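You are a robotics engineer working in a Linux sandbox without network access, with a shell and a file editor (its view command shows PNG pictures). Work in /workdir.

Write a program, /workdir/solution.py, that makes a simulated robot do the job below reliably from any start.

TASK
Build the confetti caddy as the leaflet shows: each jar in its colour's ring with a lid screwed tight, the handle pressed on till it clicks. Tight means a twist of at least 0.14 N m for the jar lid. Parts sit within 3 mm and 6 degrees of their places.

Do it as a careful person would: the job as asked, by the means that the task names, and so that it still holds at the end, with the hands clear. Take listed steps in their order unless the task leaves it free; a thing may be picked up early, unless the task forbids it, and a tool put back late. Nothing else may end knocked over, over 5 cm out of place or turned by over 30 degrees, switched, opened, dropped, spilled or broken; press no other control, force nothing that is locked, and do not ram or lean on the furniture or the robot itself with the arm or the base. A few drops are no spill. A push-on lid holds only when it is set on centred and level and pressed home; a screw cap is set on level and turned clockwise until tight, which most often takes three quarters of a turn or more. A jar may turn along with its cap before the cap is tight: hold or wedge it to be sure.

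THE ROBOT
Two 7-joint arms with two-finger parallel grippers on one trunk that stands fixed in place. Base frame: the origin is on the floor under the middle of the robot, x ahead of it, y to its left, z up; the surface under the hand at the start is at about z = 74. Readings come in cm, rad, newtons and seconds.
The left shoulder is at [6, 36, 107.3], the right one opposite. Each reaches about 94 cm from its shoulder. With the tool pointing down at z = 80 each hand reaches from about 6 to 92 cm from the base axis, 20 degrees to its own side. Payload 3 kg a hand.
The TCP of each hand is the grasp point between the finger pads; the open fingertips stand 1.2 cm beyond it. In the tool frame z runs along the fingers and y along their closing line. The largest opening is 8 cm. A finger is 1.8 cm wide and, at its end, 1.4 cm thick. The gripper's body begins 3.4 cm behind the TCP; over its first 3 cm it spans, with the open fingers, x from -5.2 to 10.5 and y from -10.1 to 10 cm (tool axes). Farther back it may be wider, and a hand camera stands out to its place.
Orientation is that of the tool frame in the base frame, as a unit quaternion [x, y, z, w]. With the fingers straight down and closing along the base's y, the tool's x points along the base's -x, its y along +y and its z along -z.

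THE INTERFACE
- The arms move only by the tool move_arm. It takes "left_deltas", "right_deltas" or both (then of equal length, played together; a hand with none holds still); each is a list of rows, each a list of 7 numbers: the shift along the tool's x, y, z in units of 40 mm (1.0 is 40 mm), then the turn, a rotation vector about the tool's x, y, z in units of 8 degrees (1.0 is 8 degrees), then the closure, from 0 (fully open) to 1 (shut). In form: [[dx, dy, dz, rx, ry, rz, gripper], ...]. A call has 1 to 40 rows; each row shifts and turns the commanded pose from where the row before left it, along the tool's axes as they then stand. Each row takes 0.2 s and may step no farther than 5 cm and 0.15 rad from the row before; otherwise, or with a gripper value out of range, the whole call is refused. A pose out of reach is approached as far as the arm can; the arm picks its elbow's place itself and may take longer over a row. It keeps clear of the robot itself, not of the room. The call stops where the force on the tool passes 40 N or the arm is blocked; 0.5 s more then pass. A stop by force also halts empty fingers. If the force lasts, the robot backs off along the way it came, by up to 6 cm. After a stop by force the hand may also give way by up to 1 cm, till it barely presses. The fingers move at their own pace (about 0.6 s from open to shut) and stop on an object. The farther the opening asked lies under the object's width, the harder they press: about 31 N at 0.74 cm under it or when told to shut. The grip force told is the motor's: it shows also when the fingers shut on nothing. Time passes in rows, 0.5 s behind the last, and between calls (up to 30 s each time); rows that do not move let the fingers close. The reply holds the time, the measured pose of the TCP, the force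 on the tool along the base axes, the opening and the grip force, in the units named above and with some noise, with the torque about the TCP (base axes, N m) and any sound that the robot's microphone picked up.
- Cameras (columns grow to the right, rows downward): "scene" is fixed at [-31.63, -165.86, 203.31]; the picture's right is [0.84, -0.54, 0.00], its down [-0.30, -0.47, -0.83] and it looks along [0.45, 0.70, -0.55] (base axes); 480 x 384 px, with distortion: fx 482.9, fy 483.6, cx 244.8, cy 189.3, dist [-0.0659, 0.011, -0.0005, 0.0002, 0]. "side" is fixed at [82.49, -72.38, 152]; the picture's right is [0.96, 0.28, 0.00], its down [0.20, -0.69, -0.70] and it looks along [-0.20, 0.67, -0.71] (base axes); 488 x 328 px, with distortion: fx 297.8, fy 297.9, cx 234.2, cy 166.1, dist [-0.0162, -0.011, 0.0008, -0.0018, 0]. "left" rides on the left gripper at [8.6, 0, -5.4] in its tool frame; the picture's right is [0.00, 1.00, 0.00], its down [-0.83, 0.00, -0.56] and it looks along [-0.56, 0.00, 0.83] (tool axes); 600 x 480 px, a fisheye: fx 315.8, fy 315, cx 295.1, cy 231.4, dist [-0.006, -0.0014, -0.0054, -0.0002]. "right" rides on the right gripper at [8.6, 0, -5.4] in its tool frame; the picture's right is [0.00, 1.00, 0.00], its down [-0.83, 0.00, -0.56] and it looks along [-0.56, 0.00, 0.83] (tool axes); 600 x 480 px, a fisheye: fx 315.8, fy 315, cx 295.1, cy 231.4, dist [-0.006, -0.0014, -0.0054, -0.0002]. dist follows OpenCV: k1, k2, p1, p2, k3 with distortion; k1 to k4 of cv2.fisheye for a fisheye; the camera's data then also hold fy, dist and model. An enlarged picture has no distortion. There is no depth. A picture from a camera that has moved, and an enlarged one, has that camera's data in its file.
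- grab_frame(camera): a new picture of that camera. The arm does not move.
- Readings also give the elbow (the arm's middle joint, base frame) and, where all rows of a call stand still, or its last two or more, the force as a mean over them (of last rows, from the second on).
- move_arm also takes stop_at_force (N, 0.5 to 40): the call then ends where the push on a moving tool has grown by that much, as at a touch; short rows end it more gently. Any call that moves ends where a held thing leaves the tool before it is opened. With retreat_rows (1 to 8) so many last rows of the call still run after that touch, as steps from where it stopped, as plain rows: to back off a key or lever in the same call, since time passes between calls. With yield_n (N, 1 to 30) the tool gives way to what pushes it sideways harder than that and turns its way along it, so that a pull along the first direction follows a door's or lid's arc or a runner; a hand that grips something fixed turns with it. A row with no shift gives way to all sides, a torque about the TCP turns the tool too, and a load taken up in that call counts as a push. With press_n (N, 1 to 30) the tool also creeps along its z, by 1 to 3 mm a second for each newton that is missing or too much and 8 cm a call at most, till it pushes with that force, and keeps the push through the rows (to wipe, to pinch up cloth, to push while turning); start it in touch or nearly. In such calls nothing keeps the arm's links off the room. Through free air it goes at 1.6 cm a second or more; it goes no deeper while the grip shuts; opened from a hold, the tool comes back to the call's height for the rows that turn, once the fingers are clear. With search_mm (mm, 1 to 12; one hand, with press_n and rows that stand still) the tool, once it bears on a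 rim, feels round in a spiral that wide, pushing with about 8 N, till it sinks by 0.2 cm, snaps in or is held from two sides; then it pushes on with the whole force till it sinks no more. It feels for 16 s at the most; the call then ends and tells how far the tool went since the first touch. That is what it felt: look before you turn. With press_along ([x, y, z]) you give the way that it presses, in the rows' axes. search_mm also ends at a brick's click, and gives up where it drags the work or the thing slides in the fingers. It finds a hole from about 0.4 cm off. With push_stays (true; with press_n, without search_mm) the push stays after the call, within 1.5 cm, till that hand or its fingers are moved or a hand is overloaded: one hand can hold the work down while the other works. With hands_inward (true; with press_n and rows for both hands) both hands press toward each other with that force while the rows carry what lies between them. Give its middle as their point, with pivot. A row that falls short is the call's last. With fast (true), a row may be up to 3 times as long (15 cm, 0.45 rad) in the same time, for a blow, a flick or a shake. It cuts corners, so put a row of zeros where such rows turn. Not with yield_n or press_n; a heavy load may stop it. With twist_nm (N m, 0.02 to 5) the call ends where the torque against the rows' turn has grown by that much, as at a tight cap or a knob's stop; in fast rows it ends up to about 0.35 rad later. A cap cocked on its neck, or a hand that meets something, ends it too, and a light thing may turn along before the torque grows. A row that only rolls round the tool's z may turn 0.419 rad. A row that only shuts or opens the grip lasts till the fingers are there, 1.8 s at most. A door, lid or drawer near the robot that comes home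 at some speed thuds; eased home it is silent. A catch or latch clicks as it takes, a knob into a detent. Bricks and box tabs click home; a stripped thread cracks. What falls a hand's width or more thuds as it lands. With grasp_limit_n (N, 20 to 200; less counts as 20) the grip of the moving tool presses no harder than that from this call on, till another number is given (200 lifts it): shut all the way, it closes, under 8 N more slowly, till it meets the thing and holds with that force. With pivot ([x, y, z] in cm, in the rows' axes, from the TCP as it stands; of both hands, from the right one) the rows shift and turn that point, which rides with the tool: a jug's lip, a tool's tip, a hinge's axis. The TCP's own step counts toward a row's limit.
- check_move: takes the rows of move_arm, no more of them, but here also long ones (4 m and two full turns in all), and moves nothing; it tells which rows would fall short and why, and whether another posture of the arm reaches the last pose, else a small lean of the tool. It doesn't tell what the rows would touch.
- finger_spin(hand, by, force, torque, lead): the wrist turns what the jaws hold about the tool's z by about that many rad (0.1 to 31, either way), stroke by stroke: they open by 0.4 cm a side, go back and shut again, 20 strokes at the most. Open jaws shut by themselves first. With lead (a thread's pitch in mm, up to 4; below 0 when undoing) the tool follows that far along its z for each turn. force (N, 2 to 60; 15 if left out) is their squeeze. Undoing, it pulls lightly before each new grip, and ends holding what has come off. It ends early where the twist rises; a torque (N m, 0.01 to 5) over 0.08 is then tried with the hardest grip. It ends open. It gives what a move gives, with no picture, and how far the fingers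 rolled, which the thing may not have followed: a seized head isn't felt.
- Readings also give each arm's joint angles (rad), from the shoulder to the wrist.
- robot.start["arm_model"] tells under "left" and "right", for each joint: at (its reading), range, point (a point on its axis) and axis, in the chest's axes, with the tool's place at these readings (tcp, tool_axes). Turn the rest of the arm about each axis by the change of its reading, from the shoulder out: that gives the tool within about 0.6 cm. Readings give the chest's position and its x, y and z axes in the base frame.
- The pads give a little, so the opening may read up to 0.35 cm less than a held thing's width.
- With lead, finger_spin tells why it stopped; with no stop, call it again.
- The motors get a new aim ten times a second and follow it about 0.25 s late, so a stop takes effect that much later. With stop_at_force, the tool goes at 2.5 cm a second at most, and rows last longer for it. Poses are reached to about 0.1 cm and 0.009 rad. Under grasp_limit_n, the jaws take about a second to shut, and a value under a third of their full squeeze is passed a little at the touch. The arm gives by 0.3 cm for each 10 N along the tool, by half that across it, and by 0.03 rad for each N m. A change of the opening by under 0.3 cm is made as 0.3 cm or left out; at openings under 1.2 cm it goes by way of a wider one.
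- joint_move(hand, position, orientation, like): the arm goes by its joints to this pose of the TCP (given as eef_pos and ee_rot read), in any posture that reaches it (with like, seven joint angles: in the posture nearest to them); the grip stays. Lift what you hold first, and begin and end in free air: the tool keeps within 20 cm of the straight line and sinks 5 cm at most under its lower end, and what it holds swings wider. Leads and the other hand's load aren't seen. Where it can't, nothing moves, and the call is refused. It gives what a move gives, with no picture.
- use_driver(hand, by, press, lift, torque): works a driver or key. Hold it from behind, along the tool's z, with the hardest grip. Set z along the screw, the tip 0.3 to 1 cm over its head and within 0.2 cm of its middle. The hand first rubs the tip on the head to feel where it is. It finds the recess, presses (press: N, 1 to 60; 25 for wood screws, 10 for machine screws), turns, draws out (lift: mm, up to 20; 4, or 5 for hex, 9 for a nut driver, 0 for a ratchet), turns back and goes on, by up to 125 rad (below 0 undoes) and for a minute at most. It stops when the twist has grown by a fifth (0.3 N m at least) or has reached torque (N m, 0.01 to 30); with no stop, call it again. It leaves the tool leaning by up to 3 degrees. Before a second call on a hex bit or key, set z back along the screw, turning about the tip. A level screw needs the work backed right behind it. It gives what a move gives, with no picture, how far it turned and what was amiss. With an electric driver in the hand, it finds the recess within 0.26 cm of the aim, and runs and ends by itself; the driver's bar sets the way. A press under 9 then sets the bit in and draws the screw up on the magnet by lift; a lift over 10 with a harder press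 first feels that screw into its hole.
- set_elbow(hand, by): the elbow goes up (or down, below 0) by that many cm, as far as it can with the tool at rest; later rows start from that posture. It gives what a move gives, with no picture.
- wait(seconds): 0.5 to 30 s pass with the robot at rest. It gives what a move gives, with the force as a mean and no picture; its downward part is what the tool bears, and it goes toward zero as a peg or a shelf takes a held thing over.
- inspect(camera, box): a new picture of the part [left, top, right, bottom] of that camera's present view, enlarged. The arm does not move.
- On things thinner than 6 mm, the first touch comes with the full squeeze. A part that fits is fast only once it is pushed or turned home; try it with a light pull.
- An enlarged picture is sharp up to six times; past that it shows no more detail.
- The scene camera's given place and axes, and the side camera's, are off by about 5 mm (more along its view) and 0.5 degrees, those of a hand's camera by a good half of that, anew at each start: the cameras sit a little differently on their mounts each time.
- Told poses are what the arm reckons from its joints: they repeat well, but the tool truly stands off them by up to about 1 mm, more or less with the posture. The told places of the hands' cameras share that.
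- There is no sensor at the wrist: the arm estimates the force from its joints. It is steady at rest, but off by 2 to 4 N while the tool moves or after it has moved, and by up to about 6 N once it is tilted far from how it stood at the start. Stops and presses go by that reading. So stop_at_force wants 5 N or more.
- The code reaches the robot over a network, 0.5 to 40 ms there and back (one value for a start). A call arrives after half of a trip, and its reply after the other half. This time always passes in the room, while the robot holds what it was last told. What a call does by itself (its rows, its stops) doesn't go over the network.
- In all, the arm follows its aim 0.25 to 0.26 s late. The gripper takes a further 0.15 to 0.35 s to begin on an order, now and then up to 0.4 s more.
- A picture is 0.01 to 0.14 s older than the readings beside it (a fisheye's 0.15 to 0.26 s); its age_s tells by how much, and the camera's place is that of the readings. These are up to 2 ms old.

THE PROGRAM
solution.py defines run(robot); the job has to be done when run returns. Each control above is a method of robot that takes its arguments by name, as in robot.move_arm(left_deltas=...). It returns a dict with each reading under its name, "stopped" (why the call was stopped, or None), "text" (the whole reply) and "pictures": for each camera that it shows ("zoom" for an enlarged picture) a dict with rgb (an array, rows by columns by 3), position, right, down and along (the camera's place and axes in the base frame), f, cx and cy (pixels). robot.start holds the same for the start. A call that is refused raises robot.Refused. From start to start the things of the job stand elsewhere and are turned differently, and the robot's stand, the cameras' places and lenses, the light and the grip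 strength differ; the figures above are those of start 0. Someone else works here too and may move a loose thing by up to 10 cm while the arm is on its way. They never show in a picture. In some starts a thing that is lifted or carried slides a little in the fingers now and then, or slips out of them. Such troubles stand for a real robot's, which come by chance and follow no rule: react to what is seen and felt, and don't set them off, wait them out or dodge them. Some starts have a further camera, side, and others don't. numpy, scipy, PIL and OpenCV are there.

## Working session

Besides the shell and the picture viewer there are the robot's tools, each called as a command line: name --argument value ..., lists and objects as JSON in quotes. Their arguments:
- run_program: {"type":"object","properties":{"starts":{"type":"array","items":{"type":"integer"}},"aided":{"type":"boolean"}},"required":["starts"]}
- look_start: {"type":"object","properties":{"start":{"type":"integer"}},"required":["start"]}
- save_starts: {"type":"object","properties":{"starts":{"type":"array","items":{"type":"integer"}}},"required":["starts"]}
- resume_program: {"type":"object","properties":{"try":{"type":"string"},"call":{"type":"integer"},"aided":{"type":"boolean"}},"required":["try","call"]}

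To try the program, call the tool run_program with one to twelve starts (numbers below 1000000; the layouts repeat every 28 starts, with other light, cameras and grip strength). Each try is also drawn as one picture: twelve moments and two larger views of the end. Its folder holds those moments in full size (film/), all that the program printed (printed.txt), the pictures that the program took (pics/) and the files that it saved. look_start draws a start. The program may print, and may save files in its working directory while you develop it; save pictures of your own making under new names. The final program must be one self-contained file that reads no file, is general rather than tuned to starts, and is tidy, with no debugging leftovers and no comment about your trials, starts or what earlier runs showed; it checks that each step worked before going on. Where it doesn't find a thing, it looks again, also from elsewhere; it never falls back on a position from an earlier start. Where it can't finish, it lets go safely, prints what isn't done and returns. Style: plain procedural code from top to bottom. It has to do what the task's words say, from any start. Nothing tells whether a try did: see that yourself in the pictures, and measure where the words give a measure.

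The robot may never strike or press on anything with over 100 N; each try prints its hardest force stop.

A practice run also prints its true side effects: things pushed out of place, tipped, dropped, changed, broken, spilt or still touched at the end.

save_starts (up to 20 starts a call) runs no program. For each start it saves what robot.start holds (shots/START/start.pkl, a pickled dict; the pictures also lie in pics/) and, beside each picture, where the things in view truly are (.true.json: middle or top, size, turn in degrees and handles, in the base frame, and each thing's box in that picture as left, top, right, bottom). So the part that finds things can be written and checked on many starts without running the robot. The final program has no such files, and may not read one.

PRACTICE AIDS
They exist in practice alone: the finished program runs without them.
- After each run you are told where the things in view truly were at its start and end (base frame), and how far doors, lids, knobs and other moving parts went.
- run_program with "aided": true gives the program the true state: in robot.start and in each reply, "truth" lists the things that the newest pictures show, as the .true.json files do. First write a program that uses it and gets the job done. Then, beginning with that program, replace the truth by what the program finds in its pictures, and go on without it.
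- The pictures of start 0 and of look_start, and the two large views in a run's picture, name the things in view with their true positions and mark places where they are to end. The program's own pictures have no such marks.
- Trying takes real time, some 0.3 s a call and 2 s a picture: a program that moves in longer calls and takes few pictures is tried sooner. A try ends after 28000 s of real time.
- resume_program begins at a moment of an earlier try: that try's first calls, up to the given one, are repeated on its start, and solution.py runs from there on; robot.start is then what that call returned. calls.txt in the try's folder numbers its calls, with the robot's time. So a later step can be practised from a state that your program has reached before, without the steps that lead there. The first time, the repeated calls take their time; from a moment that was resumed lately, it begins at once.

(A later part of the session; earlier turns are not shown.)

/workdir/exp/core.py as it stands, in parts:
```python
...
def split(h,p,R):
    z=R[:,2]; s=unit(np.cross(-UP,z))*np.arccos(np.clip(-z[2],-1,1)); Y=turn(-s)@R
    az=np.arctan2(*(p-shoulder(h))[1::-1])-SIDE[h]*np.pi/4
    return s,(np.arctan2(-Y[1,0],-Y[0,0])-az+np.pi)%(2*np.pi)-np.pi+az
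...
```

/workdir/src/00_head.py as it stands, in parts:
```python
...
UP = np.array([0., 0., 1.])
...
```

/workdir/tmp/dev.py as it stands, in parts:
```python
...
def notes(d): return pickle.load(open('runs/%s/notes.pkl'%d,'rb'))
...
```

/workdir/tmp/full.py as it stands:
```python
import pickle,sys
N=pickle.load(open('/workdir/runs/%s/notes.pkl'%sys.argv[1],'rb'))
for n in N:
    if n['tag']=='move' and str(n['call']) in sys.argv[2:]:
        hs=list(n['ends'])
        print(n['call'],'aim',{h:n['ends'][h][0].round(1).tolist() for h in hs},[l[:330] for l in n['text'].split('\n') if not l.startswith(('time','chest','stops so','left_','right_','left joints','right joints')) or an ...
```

```bash
cd /workdir && cat > tmp/drops.py <<'E'
import sys,glob,pickle,numpy as np,re
np.set_printoptions(precision=1,suppress=True,linewidth=200)
for f in sorted(glob.glob('runs/%s_start*/notes.pkl'%sys.argv[1])):
    if len(sys.argv)>2 and f[5:-10].split('start')[1] not in sys.argv[2:]: continue
    N=pickle.load(open(f,'rb')); print(f[5:-10]); prev=None
    for i,n in enumerate(N):
        if n['tag']=='survey': base=n['scene']['base'][0]*[1,1,0]
        if n['tag']=='drop' or n['tag']=='move' and 'left the tool' in (n['stopped'] or ''):
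            s=[m for m in N[i:] if m['tag']=='survey'][:1]; p0=[m for m in N[:i] if m['tag']=='survey'][-1]['parts']
            new=[(q['name'],(q['pose'][0]-base).round(1).tolist(),int(np.degrees(np.arccos(np.clip(q['pose'][1][2,2],-1,1))))) for q in (s[0]['parts'] if s else []) if not q['seat'] and min(np.linalg.norm(q['pose'][0]-o['pose'][0]) for o in p0)>.6]
            print('  c%d'%n['call'],n.get('kind','REAL'),n.get('name'),n['at']-base if 'at' in n else '','->',new,'known',len(s[0]['parts'])+sum(p['kind']=='closed jar' for p in s[0]['parts']) if s else '')
        if n['tag']=='trouble' and 'left the tool' not in n['text']: print('       c%d'%n['call'],n['text'][:70])
        if n['tag']=='gave up': print('       GAVE UP',n['name'])
E
python tmp/drops.py 034
```

```text
034_start17
       c54 the handle is not where it was
  c94 handle handle [-15.5  12.   78.7] -> [('handle', [-15.7, 12.1, 76.2], 85)] known 20
  c298 jar white jar [  8.8 -31.3  87.1] -> [] known 20
  c412 closed jar pink jar [-2.1  6.6 97.1] -> [('lid', [13.9, -37.8, 75.4], 27), ('pink jar', [0.6, 7.7, 82.0], 89)] known 21
  c512 REAL None  -> [] known 20
       c512 the pink jar did not come along
  c617 REAL None  -> [('lid', [16.2, -26.5, 74.8], 19), ('blue jar', [11.1, 9.3, 78.2], 55)] known 20
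       c617 the blue jar did not come along
       c690 the fingers missed the blue jar
       c723 the blue jar is not where it was
       GAVE UP blue jar
  c817 lid lid [ -7.8 -29.4  88.6] -> [('lid', [-7.2, -29.6, 75.5], 0)] known 20
  c1011 scoop scoop [-5.3 17.9 87.8] -> [('scoop', [-5.8, 18.6, 80.0], 0)] known 20
  c1070 pen pen [-17.9  38.2  88.3] -> [('lid', [13.6, -36.9, 75.6], 24)] known 19
034_start18
  c199 jar blue jar [-23.5 -18.1  89.2] -> [('lid', [-15.5, -0.2, 75.5], 0)] known 19
       c343 no part for the blue jar is in sight and in reach
       c405 no part for the blue jar is in sight and in reach
       c467 no part for the blue jar is in sight and in reach
       GAVE UP blue jar
  c548 lid lid [ 3.4  6.2 88.7] -> [('lid', [-1.2, 11.6, 80.8], 0)] known 19
  c702 REAL None  -> [('lid', [-5.5, -14.7, 75.5], 0)] known 19
  c777 lid lid [ -1.1 -10.6  88.7] -> [('lid', [-1.4, -11.4, 81.0], 0)] known 19
       c887 the lid did not go home
       GAVE UP green lid
       c992 the lid did not go home
       c1092 the lid did not go home
       c1192 the lid did not go home
       c1288 the lid did not go home
       GAVE UP white lid
  c1385 closed jar gold jar [-3.2  0.1 93.6] -> [('lid', [16.3, -41.1, 74.6], 26)] known 19
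  c1566 REAL None  -> [('lid', [16.1, -39.9, 74.8], 23)] known 19
       c1566 the scoop did not come along
  c1658 pen pen [-15.3  38.1  83.4] -> [('lid', [16.1, -26.4, 74.9], 23)] known 19
       c1659 the pen did not come along
  c1751 REAL None  -> [('lid', [16.9, -25.8, 74.8], 20), ('handle', [-8.8, 14.1, 76.2], 85)] known 19
       c1751 the handle did not come along
  c1848 handle handle [-11.5  14.1  82.2] -> [('lid', [16.8, -48.9, 74.9], 24), ('handle', [-16.2, 13.6, 76.2], 85)] known 19
  c1931 REAL None  -> [('lid', [-5.1, -12.2, 81.7], 100), ('handle', [-14.0, 14.6, 76.2], 85)] known 19
       c1931 the handle did not come along
       GAVE UP handle
       c1994 end
034_start19
  c159 jar pink jar [ -7.8 -40.   87.2] -> [('pink jar', [2.7, -38.9, 76.7], 89)] known 20
  c396 lid lid [ -8.1 -24.2  88.6] -> [('lid', [-9.4, -25.7, 75.5], 0)] known 20
  c451 closed jar blue jar [-10.   -3.3  97. ] -> [('blue jar', [-9.5, 4.9, 76.7], 89), ('lid', [16.2, -40.6, 74.7], 26)] known 20
  c489 handle handle [-14.8   9.7  81.4] -> [] known 20
       c490 the handle did not come along
       c536 no part for the blue jar is in sight and in reach
       c563 no part for the blue jar is in sight and in reach
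       GAVE UP blue jar
  c664 closed jar white jar [-11.7  -2.1  97. ] -> [('white jar', [-12.6, -9.8, 76.7], 90)] known 20
  c836 closed jar silver jar [-3.7 -6.5 97. ] -> [('lid', [16.0, -29.2, 74.8], 26)] known 20
  c920 scoop scoop [-7.3 20.7 87.9] -> [('scoop', [-7.8, 21.5, 80.0], 0)] known 20
  c986 pen pen [-15.1  38.   85.6] -> [('scoop', [-0.0, 10.8, 80.9], 6), ('lid', [16.4, -26.4, 74.7], 23)] known 20
       c987 the pen did not come along
       c1071 the scoop did not go home
       c1147 no part for the scoop is in sight and in reach
       GAVE UP scoop
034_start21
  c120 pillar pillar [-9.7 21.7 83.2] -> [('pillar', [-10.7, 24.5, 77.2], 0)] known 20
  c203 jar pink jar [ -7.7 -37.6  87.1] -> [('pink jar', [-7.8, -40.2, 79.2], 0)] known 20
  c261 jar blue jar [ 10.8 -15.1  83.1] -> [] known 20
       c262 the blue jar did not come along
  c449 lid lid [ -5.7 -30.6  78.5] -> [] known 20
       c450 the lid did not come along
  c549 closed jar green jar [ 2.9 -6.1 97. ] -> [('green jar', [14.6, -13.8, 76.0], 88)] known 20
       c576 no part for the green jar is in sight and in reach
       c602 no part for the green jar is in sight and in reach
       GAVE UP green jar
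  c639 lid lid [ -6.  -37.1  78.9] -> [] known 20
       c640 the lid did not come along
  c853 pen pen [-17.6  19.4  88.2] -> [('pen', [-9.4, 17.7, 75.4], 90)] known 20
       c880 no part for the pen is in sight and in reach
       c906 no part for the pen is in sight and in reach
       GAVE UP pen
  c947 handle handle [-20.    8.5  82. ] -> [('handle', [-24.2, 8.4, 75.6], 82)] known 20
034_start23
       c112 the left arm did not get to its aim: it fell short
       c118 the left arm did not get to its aim: it fell short
       c166 the left arm did not get to its aim: it fell short
       c172 the left arm did not get to its aim: it fell short
       c178 the left arm did not get to its aim: it fell short
       c184 the left arm did not get to its aim: it fell short
034_start25
       c154 the pillar did not go home
       c260 the pillar did not go home
       c330 the pillar did not stay where it was put
       c364 the pillar is not where it was
       c396 the left arm did not get to its aim: stopped in row 24 (left hand): th
       c429 the pillar is not where it was
034_start26
  c102 pillar pillar [ 2.3 15.3 83.2] -> [('handle', [-15.5, -4.4, 76.3], 86), ('pillar', [5.7, 17.4, 77.5], 90)] known 20
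       c168 the pillar did not go home
       c210 a pillar beside the pillar has moved
       c279 the pillar did not stay where it was put
       c333 the pillar is not where it was
       c364 the pillar is not where it was
       c418 the pillar did not stay where it was put
  c581 jar silver jar [ -0.  -15.   87.3] -> [('silver jar', [1.2, -18.4, 79.3], 0)] known 20
  c641 lid lid [-1.7 -0.9 88.9] -> [('lid', [15.8, -38.5, 74.8], 26)] known 20
  c690 closed jar pink jar [-0.4  4.5 97. ] -> [('pink jar', [-0.8, 22.7, 76.7], 89)] known 20
  c870 lid lid [ -0.4 -16.5  88.7] -> [('lid', [-0.6, -17.4, 75.5], 0), ('lid', [16.4, -26.6, 74.7], 22)] known 20
  c970 lid lid [-13.9 -32.4  88.9] -> [] known 20
  c1068 closed jar gold jar [-3.7  0.  87.1] -> [('gold jar', [-15.5, -0.9, 76.7], 90), ('lid', [-8.7, -8.7, 75.9], 12), ('handle', [-15.4, -7.0, 76.3], 86)] known 20
       c1069 the gold jar did not come along
       c1190 the lid is not where it was
  c1248 lid lid [-14.1 -18.2  88.7] -> [('lid', [-15.1, -19.4, 75.5], 0)] known 20
       c1310 the silver jar does not sit in the fingers as it should
       GAVE UP silver lid
  c1394 handle handle [-15.3  -7.1  84. ] -> [] known 20
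034_start27
       c129 the pillar is not where it was
  c454 closed jar green jar [-11.6  -6.8  97. ] -> [('green jar', [-11.3, -6.7, 79.2], 0)] known 20
  c562 lid lid [-19.5 -21.8  88.6] -> [('lid', [-19.7, -22.1, 75.4], 2)] known 20
  c705 REAL None  -> [('lid', [-10.9, -24.8, 75.5], 0)] known 20
  c798 scoop scoop [-11.7  26.4  87.9] -> [('scoop', [-6.0, 30.2, 76.0], 91)] known 20
  c876 pen pen [-20.9  30.5  88.3] -> [] known 19
       c939 no part for the pen is in sight and in reach
       c1001 no part for the pen is in sight and in reach
       GAVE UP pen
  c1103 handle handle [-15.6  -4.1  90. ] -> [('handle', [-13.7, 0.5, 76.2], 85)] known 19
```

```bash
cd /workdir && f() { python tmp/notes.py "$@" | grep -v "neighbour\|caddy" | cut -c1-190; }; f 034_start23 98 120 way,move,trouble,hold; python tmp/full.py 034_start23 108 110 112 113 | cut -c1-700; f 034_start23 140 170 way,move,trouble,hold,survey
```

```text
98 162s move {'left': [0.01, -0.04, -0.02]} {} 
99 164s move {'left': [0.03, 0.0, 0.03]} {'stop_at_force': 7} 
100 165s move {'left': [-0.01, 0.0, 0.01]} {} 
101 169s move {'left': [-0.05, 0.05, 0.01]} {'stop_at_force': 20} 
102 169s hold pillar d[-0.01  0.01  0.02] 0.2° q0.67 seen0.70 pic46 err[ 0.03 -0.01  0.1 ] [0.63 0.67 0.68 0.66 0.67 0.58]
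103 175s move {'left': [0.08, 0.0, -0.1]} {} 
104 175s hold pillar d[0. 0. 0.] 0.0° q0.83 seen0.67 pic47 err[-0.05 -0.03  0.07] [0.83 0.82 0.8  0.83 0.79 0.8 ]
106 177s move {'left': [0.05, 0.02, -0.03]} {} 
107 180s move {'left': [0.0, -0.05, 0.57]} {'stop_at_force': 7} stopped in row 13 (left hand): the force on the tool changed by as much as was asked; the 
108 181s move {'left': [0.0, 0.0, -0.01]} {} 
109 182s move {'left': [-0.02, 0.03, 0.01]} {} 
110 182s way pillar left cost 1.5 22/105>22/-14 to pillar 4 arc 8 h1.1
111 184s move {'left': [0.0, -0.01, -0.01]} {} 
112 190s move {'left': [-5.93, -7.13, 0.03]} {} 
112 190s trouble text=the left arm did not get to its aim: it fell short
113 191s move {'left': [0.0, 0.01, 0.0]} {} 
114 193s move {'left': [0.4, 0.03, -12.9]} {} 
115 194s move {'right': [-0.02, -0.1, 0.01]} {} 
116 195s move {'right': [-0.01, 0.0, 0.03]} {} 
118 197s move {'left': [-26.82, -29.55, -10.93]} {} 
118 197s trouble text=the left arm did not get to its aim: it fell short
119 198s move {'left': [0.0, -0.01, 0.01]} {} 
120 199s move {'left': [0.6, -0.04, -11.13]} {} 
108 aim {'left': [54.3, -20.1, 79.3]} ['left_eef_pos: [54.27, -20.12, 79.3]', 'left_ee_rot: [-0.003, 0.998, -0.001, 0.064]', 'left_ft_force: [0.3, 2.2, 0.7]', 'left_gripper_width: 2.8', 'left_joint angles: [1.121, 0.953, -0.312, 1.412, 0.227, 0.735, 0.789]']
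112 aim {'left': [39.0, 31.6, 85.5]} ['left_eef_pos: [33.09, 24.47, 85.49]', 'left_ee_rot: [0.702, -0.692, 0.15, 0.078]', 'left_ft_force: [1.0, 1.0, -1.7]', 'left_gripper_width: 2.8', 'left_joint angles: [0.293, -0.225, 0.243, 3.032, 1.342, 0.283, 0.826]', 'left hand out of reach, approached as far as the arm can: row 23 (row 23: joint 4 at its end (1 is at the shoulder); short by 2.6 cm and 0.087 rad)']
113 aim {'left': [33.1, 24.5, 85.5]} ['left_eef_pos: [33.09, 24.48, 85.49]', 'left_ee_rot: [0.702, -0.692, 0.15, 0.078]', 'left_ft_force: [1.0, 1.2, -1.8]', 'left_gripper_width: 4.0', 'left_joint angles: [0.295, -0.225, 0.243, 3.032, 1.34, 0.283, 0.826]']
141 224s move {'left': [0.0, -0.06, -0.11], 'right': [-0.01, 0.06, 0.08]} {} 
145 226s move {'left': [-0.03, 0.04, -0.02], 'right': [0.03, -0.04, -0.07]} {} 
149 228s move {'left': [0.0, -0.01, 0.03], 'right': [0.0, -0.01, -0.06]} {} 
151 228s survey [58.84 -9.39 76.67] pillar* pillar* pillar* plate scoop pen pink j blue j green  gold j silver white  lid lid lid lid lid lid handle pillar
151 228s way pillar left cost 1.6 22/105>22/-14 to pillar 4 arc 8 h1.1
152 251s move {'right': [-0.05, 0.06, 0.1]} {} 
153 252s move {'left': [0.0, 0.0, 0.0]} {} 
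155 259s move {'left': [-0.12, 0.02, 0.0]} {} 
158 260s move {'left': [0.03, 0.02, 0.03]} {} 
160 261s move {'left': [0.02, -0.0, -0.01]} {} 
161 264s move {'left': [-0.0, -0.0, -0.03]} {'stop_at_force': 7} 
162 265s move {'left': [0.0, 0.0, 0.01]} {} 
163 269s move {'left': [-0.02, -0.05, 0.03]} {'stop_at_force': 20} 
164 269s hold pillar d[-0.   -0.03 -0.  ] 0.3° q0.74 seen0.63 pic65 err[ 0.   -0.04  0.08] [0.71 0.74 0.78 0.72 0.74 0.77]
166 272s move {'left': [-20.29, 30.29, 1.64]} {} 
166 272s trouble text=the left arm did not get to its aim: it fell short
167 273s move {'right': [0.02, 0.0, 0.01]} {} 
168 274s move {'right': [-0.04, 0.01, 0.02]} {} 
169 274s move {'left': [0.11, -0.05, -21.66]} {} 
```

```bash
cd /workdir && wc -l src/*.py && cat mk.sh && cat src/00_head.py src/10_vision.py
```

```text
  166 src/00_head.py
  271 src/10_vision.py
  225 src/20_find.py
  135 src/30_arms.py
  253 src/40_plan.py
  149 src/50_survey.py
  273 src/60_handle.py
  217 src/70_job.py
   45 src/90_debug.py
 1734 total
#!/bin/bash
# mk.sh [extra files]: practice build; mk.sh final: build without the logging
if [ "$1" = final ]; then cat src/[0-7]*.py | grep -v '#dbg$' > solution.py; else cat src/*.py "$@" > solution.py; fi
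python -m py_compile solution.py && wc -l solution.py
"""Builds the confetti caddy: pillars, well plate, jars, lids, scoop, pen and handle, in the leaflet's order.

Lengths are in cm, angles in rad unless a name or comment says degrees. A pose is (position, rotation matrix);
a turned part's z axis points to its upper end.
"""
import contextlib
import functools
import itertools

import cv2
import numpy as np
from scipy.optimize import differential_evolution, least_squares
from scipy.spatial.transform import Rotation

HANDS = ('left', 'right')
SIDE = {'left': 1, 'right': -1}
OTHER = {'left': 'right', 'right': 'left'}
UP = np.array([0., 0., 1.])
LEVEL = np.eye(3)
DOWN = np.diag([-1., 1., -1.])
SHOULDERS = {'left': np.array([6, 36, 107.3]), 'right': np.array([6, -36, 107.3])}
PARKED = {hand: (np.array([60., 54 * SIDE[hand], 99]), DOWN) for hand in HANDS}
CAMERA_PLACE = np.array([8.6, 0, -5.4])
CAMERA_AXES = np.array([[0, 1, 0], [-.827, 0, -.562], [-.562, 0, .827]])

TABLE, MAT_TOP, BASE_TOP, POST_TOP = 74., 74.8, 76.6, 84.
SLABS = {'mat': (16.5, 43.5, MAT_TOP), 'base': (6.25, 12.5, BASE_TOP), 'rack': (1.5, 10.5, 76.), 'stand': (1.5, 5, 77.)}
# What stands behind the mat, from the mat's middle: (front, right end, left end, top). Two bins, and the leaflet in steps.
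BACKDROP = [(18.3, -90, -24.6, 82.3), (19.8, 25, 90, 82.3), *[(21.5 + 1.1 * i, -90, 90, 76 + 2 * i) for i in range(10)],
            (32.5, -90, 90, 130)]
PILLAR_HOLES = [(4.5, -9.8), (4.5, 9.8), (-4.5, -10.7), (-4.5, 10.7)]
TOOL_HOLES = {'pen': (0, -10.6), 'scoop': (0, 10.6)}
RINGS = {'pink': (3.4, 6.2), 'blue': (3.4, 0), 'green': (3.4, -6.2),
         'white': (-3.4, 6.2), 'gold': (-3.4, 0), 'silver': (-3.4, -6.2)}

# What the cameras see of each turned part: (radius, height) from its lower end to its upper end.
LOOKS = {name: np.array(profile, float) for name, profile in {
    'pillar': [(0, -2.4), (.25, -2.4), (.39, -2.15), (.39, -1.5), (.8, -1.5), (.8, 1.5), (.39, 1.5), (.39, 2.15),
               (.25, 2.4), (0, 2.4)],
    'jar': [(0, -4.28), (1.87, -4.28), (1.9, -3.16), (1.91, 1.44), (1.8, 3.1), (1.37, 3.54), (1.37, 4.13), (0, 4.13)],
    'closed jar': [(0, -4.28), (1.87, -4.28), (1.9, -3.16), (1.91, 1.44), (1.8, 3.1), (1.69, 3.5), (1.6, 4.8), (0, 4.8)],
    'lid': [(0, -.68), (1.69, -.68), (1.6, .62), (0, .62)],
    'scoop': [(0, -5.2), (.55, -5.2), (.55, 2), (1.05, 2.9), (1.05, 5.2), (.92, 5.2), (.92, 3), (0, 3)],
    'pen': [(0, -5.6), (.58, -5.6), (.58, 3.9), (.5, 3.9), (.1, 5.6), (0, 5.6)],
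    'post': [(0, -1.8), (.4, -1.8), (.4, -.25), (.28, 0), (0, 0)],
    'handle': [(0, -2), (.42, -2), (.42, -3.97), (1.1, -3.97), (1.1, -2.22), (.8, -1.55), (.8, 1.18), (1.5, 1.84),
               (1.5, 3.48), (1.3, 3.73), (.6, 4.08), (0, 4.08)]}.items()}

# Weakens changes of brightness against changes of colour, so that shadows count for less.
SHADELESS = (np.eye(3) - .6 / 3).astype(np.float32)
# Tints (see tint) as they differ from that of the base's wood, and which of them each kind of part shows.
TINTS = {'mat': (-.3, .49), 'table': (-.11, .15), 'wood': (.03, -.08), 'white': (-.17, .35), 'gold': (.08, -1.15),
         'pink': (.22, .52), 'blue': (-.5, .9), 'green': (-.7, -.1), 'orange': (.55, -1.3), 'purple': (.6, 1.3)}
LENGTHS = {'pillar': 4.8, 'jar': 8.8, 'closed jar': 9.2, 'lid': 1.4, 'scoop': 10.4, 'pen': 11.2, 'handle': 8.2}

# The room that each part takes, as cylinders: (radius, from height, to height).
BULK = {'pillar': [(.8, -1.5, 1.5), (.39, -2.4, 2.4)], 'jar': [(1.9, -4.4, 3.1), (1.7, 3.1, 3.3), (1.5, 3.3, 4.4)],
        'closed jar': [(1.9, -4.4, 3.1), (1.7, 3.1, 4.85)],
        'lid': [(1.7, -.7, .7)], 'scoop': [(.55, -5.2, 2.4), (1.05, 2.9, 5.2)], 'pen': [(.58, -5.6, 5.6)],
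        'handle': [(1.1, -4, -2.1), (.8, -2.1, 1.6), (1.5, 1.8, 3.55), (1.1, 3.55, 4.05)], 'plate': [(1.1, 0, 2.2)]}
# Where each part can be gripped: (height of the pads' middle, width, steepest slant in degrees, cost).
BODY_GRIPS = [(1.5, 3.8, 135, 2), (-1, 3.8, 135, 2), (-3, 3.8, 135, 3), (-3.8, 3.8, 135, 4)]
GRIPS = {'pillar': [(.85, 1.6, 30, 0), (.4, 1.6, 135, .3)],
         'jar': [(4.4, 3, 7.5, 0), (4.58, 3, 22.5, .1), (4.8, 3, 52.5, .3), *BODY_GRIPS],
         'closed jar': [(4.65, 3.4, 7.5, 0), (4.85, 3.4, 22.5, .3), (5, 3.4, 52.5, 1), *BODY_GRIPS],
         'lid': [(.5, 3.4, 7.5, 0), (.7, 3.4, 22.5, .3), (.85, 3.4, 30, 1)],
         'scoop': [(4.2, 2.1, 112.5, 0)], 'pen': [(3, 1.16, 112.5, 0), (3.6, 1.16, 45, .5)],
         'handle': [(2.75, 3, 135, 0), (0, 1.6, 135, .5), (-3, 2.2, 135, 1.5)],
         'plate': [(1.3, 2.2, 7.5, 0), (1.55, 2.2, 30, .2)]}
# Where a lying part can be gripped at a pinch: (height, leeway of that, width, slant either way, turn about the fingers).
TIGHT_GRIPS = {'pillar': [(0, 1.5, 1.6, 45, 0), (2.7, .15, .8, 30, 0), (-2.7, .15, .8, 30, 0), (0, .6, 4.8, 8, 90)],
               'jar': [(-.8, 3.3, 3.8, 45, 0)], 'closed jar': [(-.8, 3.3, 3.8, 45, 0)], 'pen': [(-1, 4, 1.16, 45, 0)],
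               'scoop': [(-1.8, 3, 1.1, 45, 0), (4.2, .6, 2.1, 45, 0)], 'lid': [(0, .3, 3.4, 60, 0)],
               'handle': [(2.75, .8, 3, 45, 0), (-.2, .4, 1.6, 45, 0), (-3.3, .5, 2.2, 45, 0)]}
LYING = {'pillar': 90, 'jar': 90, 'closed jar': 90, 'handle': 86, 'scoop': 86, 'pen': 90}
AROUND = np.arange(24) * np.pi / 12
PLAY = 1.2
REGRASP = 4
LID_ON_JAR = 4.15

# The seats, in the leaflet's order: (what fits, place on the base, height of the seated part, depth, what marks it).
SEATS = {**{f'pillar {i + 1}': ('pillar', place, 78.1, .9, 'pin hole') for i, place in enumerate(PILLAR_HOLES)},
         'well plate': ('plate', (0, 0), 80.2, 4.4, 'pins'),
         **{f'{colour} jar': ('jar', place, 81., 3.7, 'ring') for colour, place in RINGS.items()},
         **{f'{colour} lid': ('lid', place, 85.5, .7, 'jar') for colour, place in RINGS.items()},
         'scoop': ('scoop', TOOL_HOLES['scoop'], 80.8, 4.6, 'tool hole'),
         'pen': ('pen', TOOL_HOLES['pen'], 81.2, 4.6, 'tool hole'),
         'handle': ('handle', (0, 0), 86.4, 1.6, 'post')}
MARK_HEIGHTS = {'pin hole': 0, 'ring': 3.6, 'tool hole': 3.6, 'jar': 4.4, 'post': 7.2}

# The loose parts besides the well plate: (kind, tints, number).
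STOCK = [('scoop', ('orange',), 1), ('pen', ('purple', 'pink'), 1), ('jar', ('pink',), 1), ('jar', ('blue',), 1),
         ('jar', ('green',), 1), ('jar', ('gold', 'wood'), 1), ('jar', ('white',), 2), ('lid', ('white',), 6),
         ('handle', ('wood',), 1), ('pillar', ('wood',), 4)]

mounts = {hand: np.zeros(6) for hand in HANDS}
readings = {}
scene = {}
parts = []
lidded = set()
loads = {}
sounds = []
closures = {hand: 0. for hand in HANDS}


class Trouble(Exception):
    """Something is not as it should be; the job goes on after a new look at everything."""


# ---------------------------------------------------------------- geometry

def unit(v):
    return v / (np.linalg.norm(v, axis=-1, keepdims=True) + 1e-12)


def turn(vector):
    return Rotation.from_rotvec(vector).as_matrix()


def compose(a, b):
    return a[0] + a[1] @ b[0], a[1] @ b[1]


def invert(pose):
    return -pose[1].T @ pose[0], pose[1].T


def turned(pose, vector, pivot):
    return pivot + turn(vector) @ (pose[0] - pivot), turn(vector) @ pose[1]


def heading(angle):
    return np.array([np.cos(angle), np.sin(angle), 0])


def tipped(tilt, bearing):
    """The rotation that leans the upward axis by tilt toward a bearing."""
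    return turn(tilt * np.cross(UP, heading(bearing)))


def swing(start, end):
    """The shortest turn from one direction to another, as a rotation vector."""
    return unit(np.cross(start, end)) * np.arccos(np.clip(start @ end, -1, 1))


def tilt_of(pose):
    return np.arccos(np.clip(pose[1][2, 2], -1, 1))


def hand_boxes(width):
    """The gripper as boxes (lowest corner, highest corner) in the tool frame; the first six are the fingers."""
    fingers = [(.9, 1.4, -.65, 1.15), (1, 2, -1.6, -.65), (1.05, 2.6, -3.4, -1.6)]
    boxes = [[(-x, min(s * width / 2, s * (width / 2 + thick)), low), (x, max(s * width / 2, s * (width / 2 + thick)), high)]
             for x, thick, low, high in fingers for s in (-1, 1)]
    boxes += [[(-1.6, -10.3, -4.8), (1.6, 10.3, -3.4)], [(-2, -10.3, -11.3), (2, 10.3, -4.8)],
              [(-5.2, -1.6, -10.5), (-2, 1.6, -4.3)], [(7.3, -1.5, -8.3), (10.7, 1.5, -4.5)],
              [(2, -1, -10), (7.5, 1, -6.5)]]
    return np.array(boxes, float)


def box_points(low, high, spacing):
    axes = [np.linspace(a, b, int((b - a) / spacing) + 2) for a, b in zip(low, high)]
    points = np.stack(np.meshgrid(*axes), -1).reshape(-1, 3)
    return points[((points == low) | (points == high)).any(1)]


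# ---------------------------------------------------------------- pictures and model edges

def make_view(picture, hand, width):
    """A hand camera's picture with its geometry; what the gripper hides is blanked."""
    view = dict(hand=hand, told_eye=np.array(picture['position'], float), rgb=np.ascontiguousarray(picture['rgb']),
                told_axes=np.array([picture[k] for k in ('right', 'down', 'along')], float),
                f=(picture['f'], picture.get('fy', picture['f'])), middle=(picture['cx'], picture['cy']),
                fisheye=picture['dist'].tolist() if picture.get('model') == 'fisheye' else None, floor=0, fields={})
    apply_mount(view)
    hidden = (picture['rgb'].max(2) == 0).astype(np.uint8) * bool(view['fisheye'])
    hidden = cv2.dilate(cv2.morphologyEx(hidden, cv2.MORPH_OPEN, np.ones((9, 9))), np.ones((9, 9)))
    palm = [[(-1.6, y, -4.8), (1.6, y + 2, -3.4)] for y in range(-10, 10, 2)]
    for low, high in [*hand_boxes(width)[:6], *np.array(palm)]:
        corners = view['told_eye'] + (box_points(low, high, 9) - CAMERA_PLACE) @ CAMERA_AXES.T @ view['told_axes']
        cover(hidden, view, corners)
    view['smooth'] = cv2.GaussianBlur(np.float32(view['rgb']), (0, 0), .7 if view['fisheye'] else 1.2)
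    view['smooth'][hidden > 0] = np.nan
    return view


def cover(mask, view, points):
    cv2.fillConvexPoly(mask, cv2.convexHull(np.clip(project(view, points), -2e4, 2e4).astype(np.int32)), 1)


def apply_mount(view):
    """Corrects the told camera pose by the measured error of the camera's mount."""
    error = mounts[view['hand']]
    view['eye'] = view['told_eye'] + error[:3] @ view['told_axes']
    view['axes'] = turn(error[3:]).T @ view['told_axes']


def project(view, points):
    q = (points - view['eye']).astype(np.float32) @ view['axes'].T.astype(np.float32)
    x, y, z = q[..., 0], q[..., 1], q[..., 2]
    if view['fisheye']:
        k1, k2, k3, k4 = view['fisheye']
        r = np.sqrt(x * x + y * y) + 1e-6
        t = np.minimum(np.arctan2(r, z), 1.3)
        s = t * t
        scale = t * (1 + s * (k1 + s * (k2 + s * (k3 + s * k4)))) / r
    else:
        scale = 1 / np.maximum(z, .01)
    return np.stack([x * scale * view['f'][0] + view['middle'][0], y * scale * view['f'][1] + view['middle'][1]], -1)


def sample(image, pixels, outside=np.nan, blend=cv2.INTER_LINEAR):
    flat = pixels.reshape(-1, 2).astype(np.float32)
    padded = np.resize(flat, (len(flat) // 1000 + 1, 1000, 2))
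    values = cv2.remap(image, padded, None, blend, borderValue=(outside,) * 4)
    return values.reshape(-1, *image.shape[2:])[:len(flat)].reshape(pixels.shape[:-1] + image.shape[2:])


def circle_edges(x, y, z, radius, count=24):
    a = np.arange(count) * 2 * np.pi / count
    out = np.stack([np.cos(a), np.sin(a), 0 * a], 1)
    return np.hstack([[x, y, z] + radius * out, np.cross(UP, out)])


def rectangle_edges(half_x, half_y, z):
    along_y = [[s * half_x, y, z, 0, 1, 0] for s in (-1, 1) for y in np.linspace(-.9, .9, 16) * half_y]
    along_x = [[x, s * half_y, z, 1, 0, 0] for s in (-1, 1) for x in np.linspace(-.8, .8, 8) * half_x]
    return np.array(along_y + along_x, float)


HOLE_EDGES = ([circle_edges(x, y, 0, .42) for x, y in PILLAR_HOLES]
              + [circle_edges(x, y, 0, .65) for x, y in TOOL_HOLES.values()])
FLAT_EDGES = {name: rectangle_edges(x, y, 0) for name, (x, y, _) in SLABS.items()}
FLAT_EDGES['base'] = np.vstack([FLAT_EDGES['base'], *HOLE_EDGES])
FLAT_EDGES['ring'] = np.vstack([circle_edges(0, 0, 0, 2.04), circle_edges(0, 0, 0, 2.75)])
FLAT_EDGES['plate'] = np.vstack([FLAT_EDGES['ring'] + [x, y, 0, 0, 0, 0] for x, y in RINGS.values()])
FLAT_EDGES['pin hole'], FLAT_EDGES['tool hole'] = circle_edges(0, 0, 0, .42), circle_edges(0, 0, 0, .71)


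@functools.cache
def surface(kind):
    """Points on a part, in its own frame."""
    points = [circle_edges(0, 0, z, radius, 16)[:, :3] for radius, low, high in BULK[kind]
              for z in np.linspace(low, high, int((high - low) / .5) + 2)]
    return np.vstack(points + [box_points((-6.25, -12.5, -.6), (6.25, 12.5, 0), 1.5)] * (kind == 'plate'))


def radius_at(profile, heights):
    outer = profile[np.argmin(profile[:, 1]):np.argmax(profile[:, 1]) + 2]
    return np.interp(heights, np.maximum.accumulate(outer[:, 1]) + np.arange(len(outer)) * 1e-6, outer[:, 0], 0, 0)


def turned_edges(kind, eye, spacing):
    """The outline and the sharp rims that an eye sees of a turned shape, as points and tangents."""
    profile = LOOKS[kind]
    far, bearing = np.hypot(eye[0], eye[1]) + 1e-6, np.arctan2(eye[1], eye[0])
    steps = np.diff(profile, axis=0)
    normals = unit(steps[:, ::-1] * [1, -1])
    facing = lambda i, j, a: normals[i, 0] * (far * np.cos(a) - profile[j, 0]) + normals[i, 1] * (eye[2] - profile[j, 1]) > 0
    found = []
    for i, ((r, h), step, (out, up)) in enumerate(zip(profile, steps, normals)):
        length = np.linalg.norm(step)
        cosine = (r * out - up * (eye[2] - h)) / (out * far) if out > .01 else 2
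        if abs(cosine) < 1:
            count = int(length * np.hypot(far, (eye[2] - h) * .5) / np.hypot(far, eye[2] - h) / spacing + .5)
            found += [[r + step[0] * t, h + step[1] * t, side * np.arccos(cosine), step[0] / length, step[1] / length, 0]
                      for t in (np.arange(count) + .5) / max(count, 1) for side in (-1, 1)]
        if i and r > 0:
            a = np.linspace(-np.pi, np.pi, max(8, int(2 * np.pi * r / spacing)), endpoint=False) + .1
            before, after = facing(i - 1, i, a), facing(i, i, a)
            convex = steps[i - 1, 0] * step[1] - steps[i - 1, 1] * step[0] > 0
            crease = before & after & ('jar' in kind or normals[i - 1] @ normals[i] < .3)
            found += [[r, h, x, 0, 0, 1] for x in a[crease | (convex & (before != after))]]
    r, h, a, t_out, t_up, t_round = np.array(found).T[..., None]
    out = np.hstack([np.cos(a + bearing), np.sin(a + bearing), 0 * a])
    points = r * out + h * UP
    ray = points[:, None] + unit(eye - points)[:, None] * np.geomspace(.15, 9, 24)[:, None]
    inside = np.hypot(ray[..., 0], ray[..., 1]) < radius_at(profile, ray[..., 2]) - .03
    return np.hstack([points, t_out * out + t_up * UP + t_round * np.cross(UP, out)])[~inside.any(1)]


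def edges(kind, pose, view, spacing=.25):
    """The edges of a part that a view should show; what is sunk into a hole is left out."""
    p, R = pose
    local = FLAT_EDGES[kind] if kind in FLAT_EDGES else turned_edges(kind, (view['eye'] - p) @ R, spacing)
    points, tangents = p + local[:, :3] @ R.T, local[:, 3:] @ R.T
    shown = points[:, 2] > min(view['floor'], p[2]) - .3
    return points[shown], tangents[shown]


def edge_offsets(view, points, tangents, span):
    """How far the nearest strong edge of the picture lies from each model edge, in which direction, and its weight."""
    across = unit(np.cross(points - view['eye'], tangents))
    pixel = np.linalg.norm(points - view['eye'], axis=1) / view['f'][0]
    reach = np.maximum(span, 2.5 * pixel)
    t = np.linspace(-1, 1, 33)
    line = points[:, None] + (reach[:, None] * t)[..., None] * across[:, None]
    step = (np.maximum(pixel, span / 16)[:, None] * across)[:, None]
    slide = (np.maximum(1.5 * pixel, .05)[:, None] * tangents)[:, None]
    read = lambda shift: sample(view['smooth'], project(view, line + shift))
    change = np.linalg.norm(sum(read(k * slide + step) - read(k * slide - step) for k in (-1, 0, 1)) @ SHADELESS, axis=2) / 3
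    change = np.where(np.isfinite(change).all(1, keepdims=True), change, 0)
    peak = (change[:, 1:-1] >= change[:, :-2]) & (change[:, 1:-1] > change[:, 2:])
    merit = peak * np.sqrt(change[:, 1:-1]) * (1 - .5 * t[1:-1] ** 2)
    i, n = merit.argmax(1) + 1, np.arange(len(points))
    a, b, c = change[n, i - 1], change[n, i], change[n, i + 1]
    offset = reach * (t[i] + np.clip((a - c) / (2 * np.minimum(a - 2 * b + c, -1e-6)), -.5, .5) / 16)
    faint = 3 + .06 * np.nan_to_num(read(0)[n, i]).mean(1)
    weight = (merit.max(1) > 0) * b ** 2 / (b ** 2 + faint ** 2) / (1 + (2 * offset / reach) ** 2) ** 2
    return offset, across, weight / (8 * np.hypot(.5 * pixel, .02) ** 2)


def fit(kind, pose, views, freedom, span=.4, frame=LEVEL, pivot=None):
    """Fits a pose to the pictures. freedom: the expected error in shift and in turn about a pivot, along the frame's axes."""
    (p, R), pivot = pose, pose[0] if pivot is None else pivot
    basis = np.kron(np.eye(2), frame) * freedom
    state = change = np.zeros(6)
    for reach in [span, span, *np.geomspace(span, .1, 7)]:
        normal, target = np.eye(6), -state
        for view in views:
            points, tangents = edges(kind, (p, R), view)
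            offset, across, weight = edge_offsets(view, points, tangents, reach)
            rows = np.hstack([across, np.cross(points - pivot - change[:3], across)]) @ basis
            normal, target = normal + (rows.T * weight) @ rows, target + (rows.T * weight) @ offset
        state = state + np.linalg.solve(normal, target)
        change = basis @ state
        p, R = turned(pose, change[3:], pivot)
        p = p + change[:3]
    return p, R


def edge_field(view, blur):
    """The direction of the picture's edges as a doubled angle; its length is near 1000 on a clear edge."""
    blur = round(max(blur, 1.) * 2) / 2
    if blur not in view['fields']:
        smooth = cv2.GaussianBlur(np.log(np.float32(view['rgb']) + 10) @ SHADELESS, (0, 0), blur)
        gx, gy = (cv2.Sobel(smooth, -1, *order, scale=blur / 8) for order in ((1, 0), (0, 1)))
        xx, yy, xy = (gx * gx).sum(2), (gy * gy).sum(2), (gx * gy).sum(2)
        field = np.dstack([xx - yy, 2 * xy]) / (xx + yy + .03 ** 2)[..., None]
        view['fields'][blur] = np.int16(1000 * field * np.isfinite(view['smooth'][..., :1]))
    return view['fields'][blur]


def edge_scores(view, kind, R, centres, blur):
    """How well the picture's edges match the part at each of some neighbouring places (1 at best)."""
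    middle = centres.mean(0)
    points, tangents = edges(kind, (middle, R), view, .3 + 1.5 * blur)
    du, dv = unit(project(view, points + .1 * tangents) - project(view, points)).T
    field = edge_field(view, blur * view['f'][0] / np.linalg.norm(middle - view['eye']))
    found = sample(field, project(view, centres[:, None] + (points - middle)), 0)
    return (found[..., 0] @ (dv * dv - du * du) - found[..., 1] @ (2 * du * dv)) / (1000 * len(points))


def share_seen(kind, pose, view):
    return np.isfinite(sample(view['smooth'], project(view, edges(kind, pose, view)[0]))[:, 0]).mean()


def match(kind, pose, views):
    """How well the edges of a part at this pose show in the pictures: near 0 by chance, 1 at best."""
    total = sum(edge_scores(view, kind, pose[1], pose[0][None], .07)[0] for view in views)
    return total / max(sum(share_seen(kind, pose, view) for view in views), .4 * min(len(views), 3), .4)


def flat_grid(middle, half_x, half_y, step):
    xs, ys = (np.arange(-int(half / step), int(half / step) + 1) * step for half in (half_x, half_y))
    return middle + np.stack(np.broadcast_arrays(xs[:, None], ys, 0), -1)


def lock_on(kind, pose, views, reach, step=.12, turns=(LEVEL,), frame=LEVEL):
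    """Shifts a pose along a frame's x and y, by reach at most, and turns it to where its edges match the pictures best."""
    centres = pose[0] + flat_grid(0, reach, reach, step).reshape(-1, 3) @ frame.T
    scores = np.array([sum(edge_scores(view, kind, R @ pose[1], centres, step) for view in views) for R in turns])
    which, where = np.unravel_index(scores.argmax(), scores.shape)
    return centres[where], turns[which] @ pose[1]


def tint(rgb):
    """Colour without brightness: log(red / green) and log(blue / green)."""
    logs = np.log(rgb + 3)
    return logs[..., ::2] - logs[..., 1:2]


def middle_value(values):
    """The median over the first axis, leaving out what is not seen."""
    ordered, count = np.sort(values, 0), np.isfinite(values).sum(0, keepdims=True)
    return np.take_along_axis(ordered, count // 2, 0)[0]


def find_slab(name, views, middle, half_x, half_y, yaws):
    """Finds the blue mat on the wooden table, or a wooden slab on the mat, by its size."""
    size_x, size_y, top = SLABS[name]
    step, best = .25, (-np.inf, None)
    for yaw in yaws:
        places = flat_grid(0, half_x + 3, half_y + 3, step) @ turn(UP * yaw).T + [*middle[:2], top]
        colours = [tint(sample(view['smooth'], project(view, places))) for view in views]
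        warmth = middle_value(np.array([c[..., 0] - c[..., 1] for c in colours]))
        neutral = np.nanpercentile(warmth, [10, 90]).mean()
        warm = np.nan_to_num(np.clip((warmth - neutral) * 4, -1, 1)) * (-1 if name == 'mat' else 1)
        sizes = [(int(2 * (size_y + m) / step) | 1, int(2 * (size_x + m) / step) | 1) for m in (-1.5, 0, 1.5)]
        core, slab, around = (cv2.boxFilter(warm, -1, size, normalize=False, borderType=cv2.BORDER_CONSTANT) for size in sizes)
        areas = np.diff(np.prod(sizes, 1))
        score = ((slab - core) / areas[0] - (around - slab) / areas[1]) / 2
        if score.max() > best[0]:
            best = score.max(), (places.reshape(-1, 3)[score.argmax()], turn(UP * yaw))
    return best[1], best[0]


def calibrate(views, base):
    """Finds the base's pose and the mount errors of both hand cameras from views of the base's holes."""
    holes = np.array([(x, y, 0) for x, y in [*PILLAR_HOLES, *TOOL_HOLES.values()]], float)
    sights = []
    for view in views:
        seen = np.isfinite(sample(view['smooth'], project(view, base[0] + holes @ base[1].T))[:, 0])
        if seen.sum() >= 4:
            pose = lock_on('base', base, [view], 2, .2, turn(np.arange(-.1, .11, .02)[:, None] * UP))
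            pose = fit('base', pose, [view], [.5, .5, .5, .01, .01, .02], .35)
            if match('base', pose, [view]) > .6:
                sights.append((view, holes[seen], (pose[0] + holes[seen] @ pose[1].T - view['eye']) @ view['axes'].T))
    spread = np.array(([.3] * 3 + [.007] * 3) * 2 + [3, 3, .03, .1])

    def misfit(x):
        errors = [x / spread]
        for view, local, sight in sights:
            mount = x[6 * HANDS.index(view['hand']):][:6]
            places = base[0] + x[12:15] + local @ (turn(UP * x[15]) @ base[1]).T
            expected = ((places - view['told_eye']) @ view['told_axes'].T - mount[:3]) @ turn(mount[3:])
            errors.append(np.cross(unit(sight), expected).ravel() / (.12 if view['fisheye'] else .08))
        return np.concatenate(errors)

    x = least_squares(misfit, np.zeros(16), x_scale=spread, loss='soft_l1', f_scale=2).x
    mounts.update(left=x[:6], right=x[6:12])
    for view in views:
        apply_mount(view)
    counts = [sum(view['hand'] == hand for view, _, _ in sights) for hand in HANDS]
    return (base[0] + x[12:15], turn(UP * x[15]) @ base[1]), min(counts)
```

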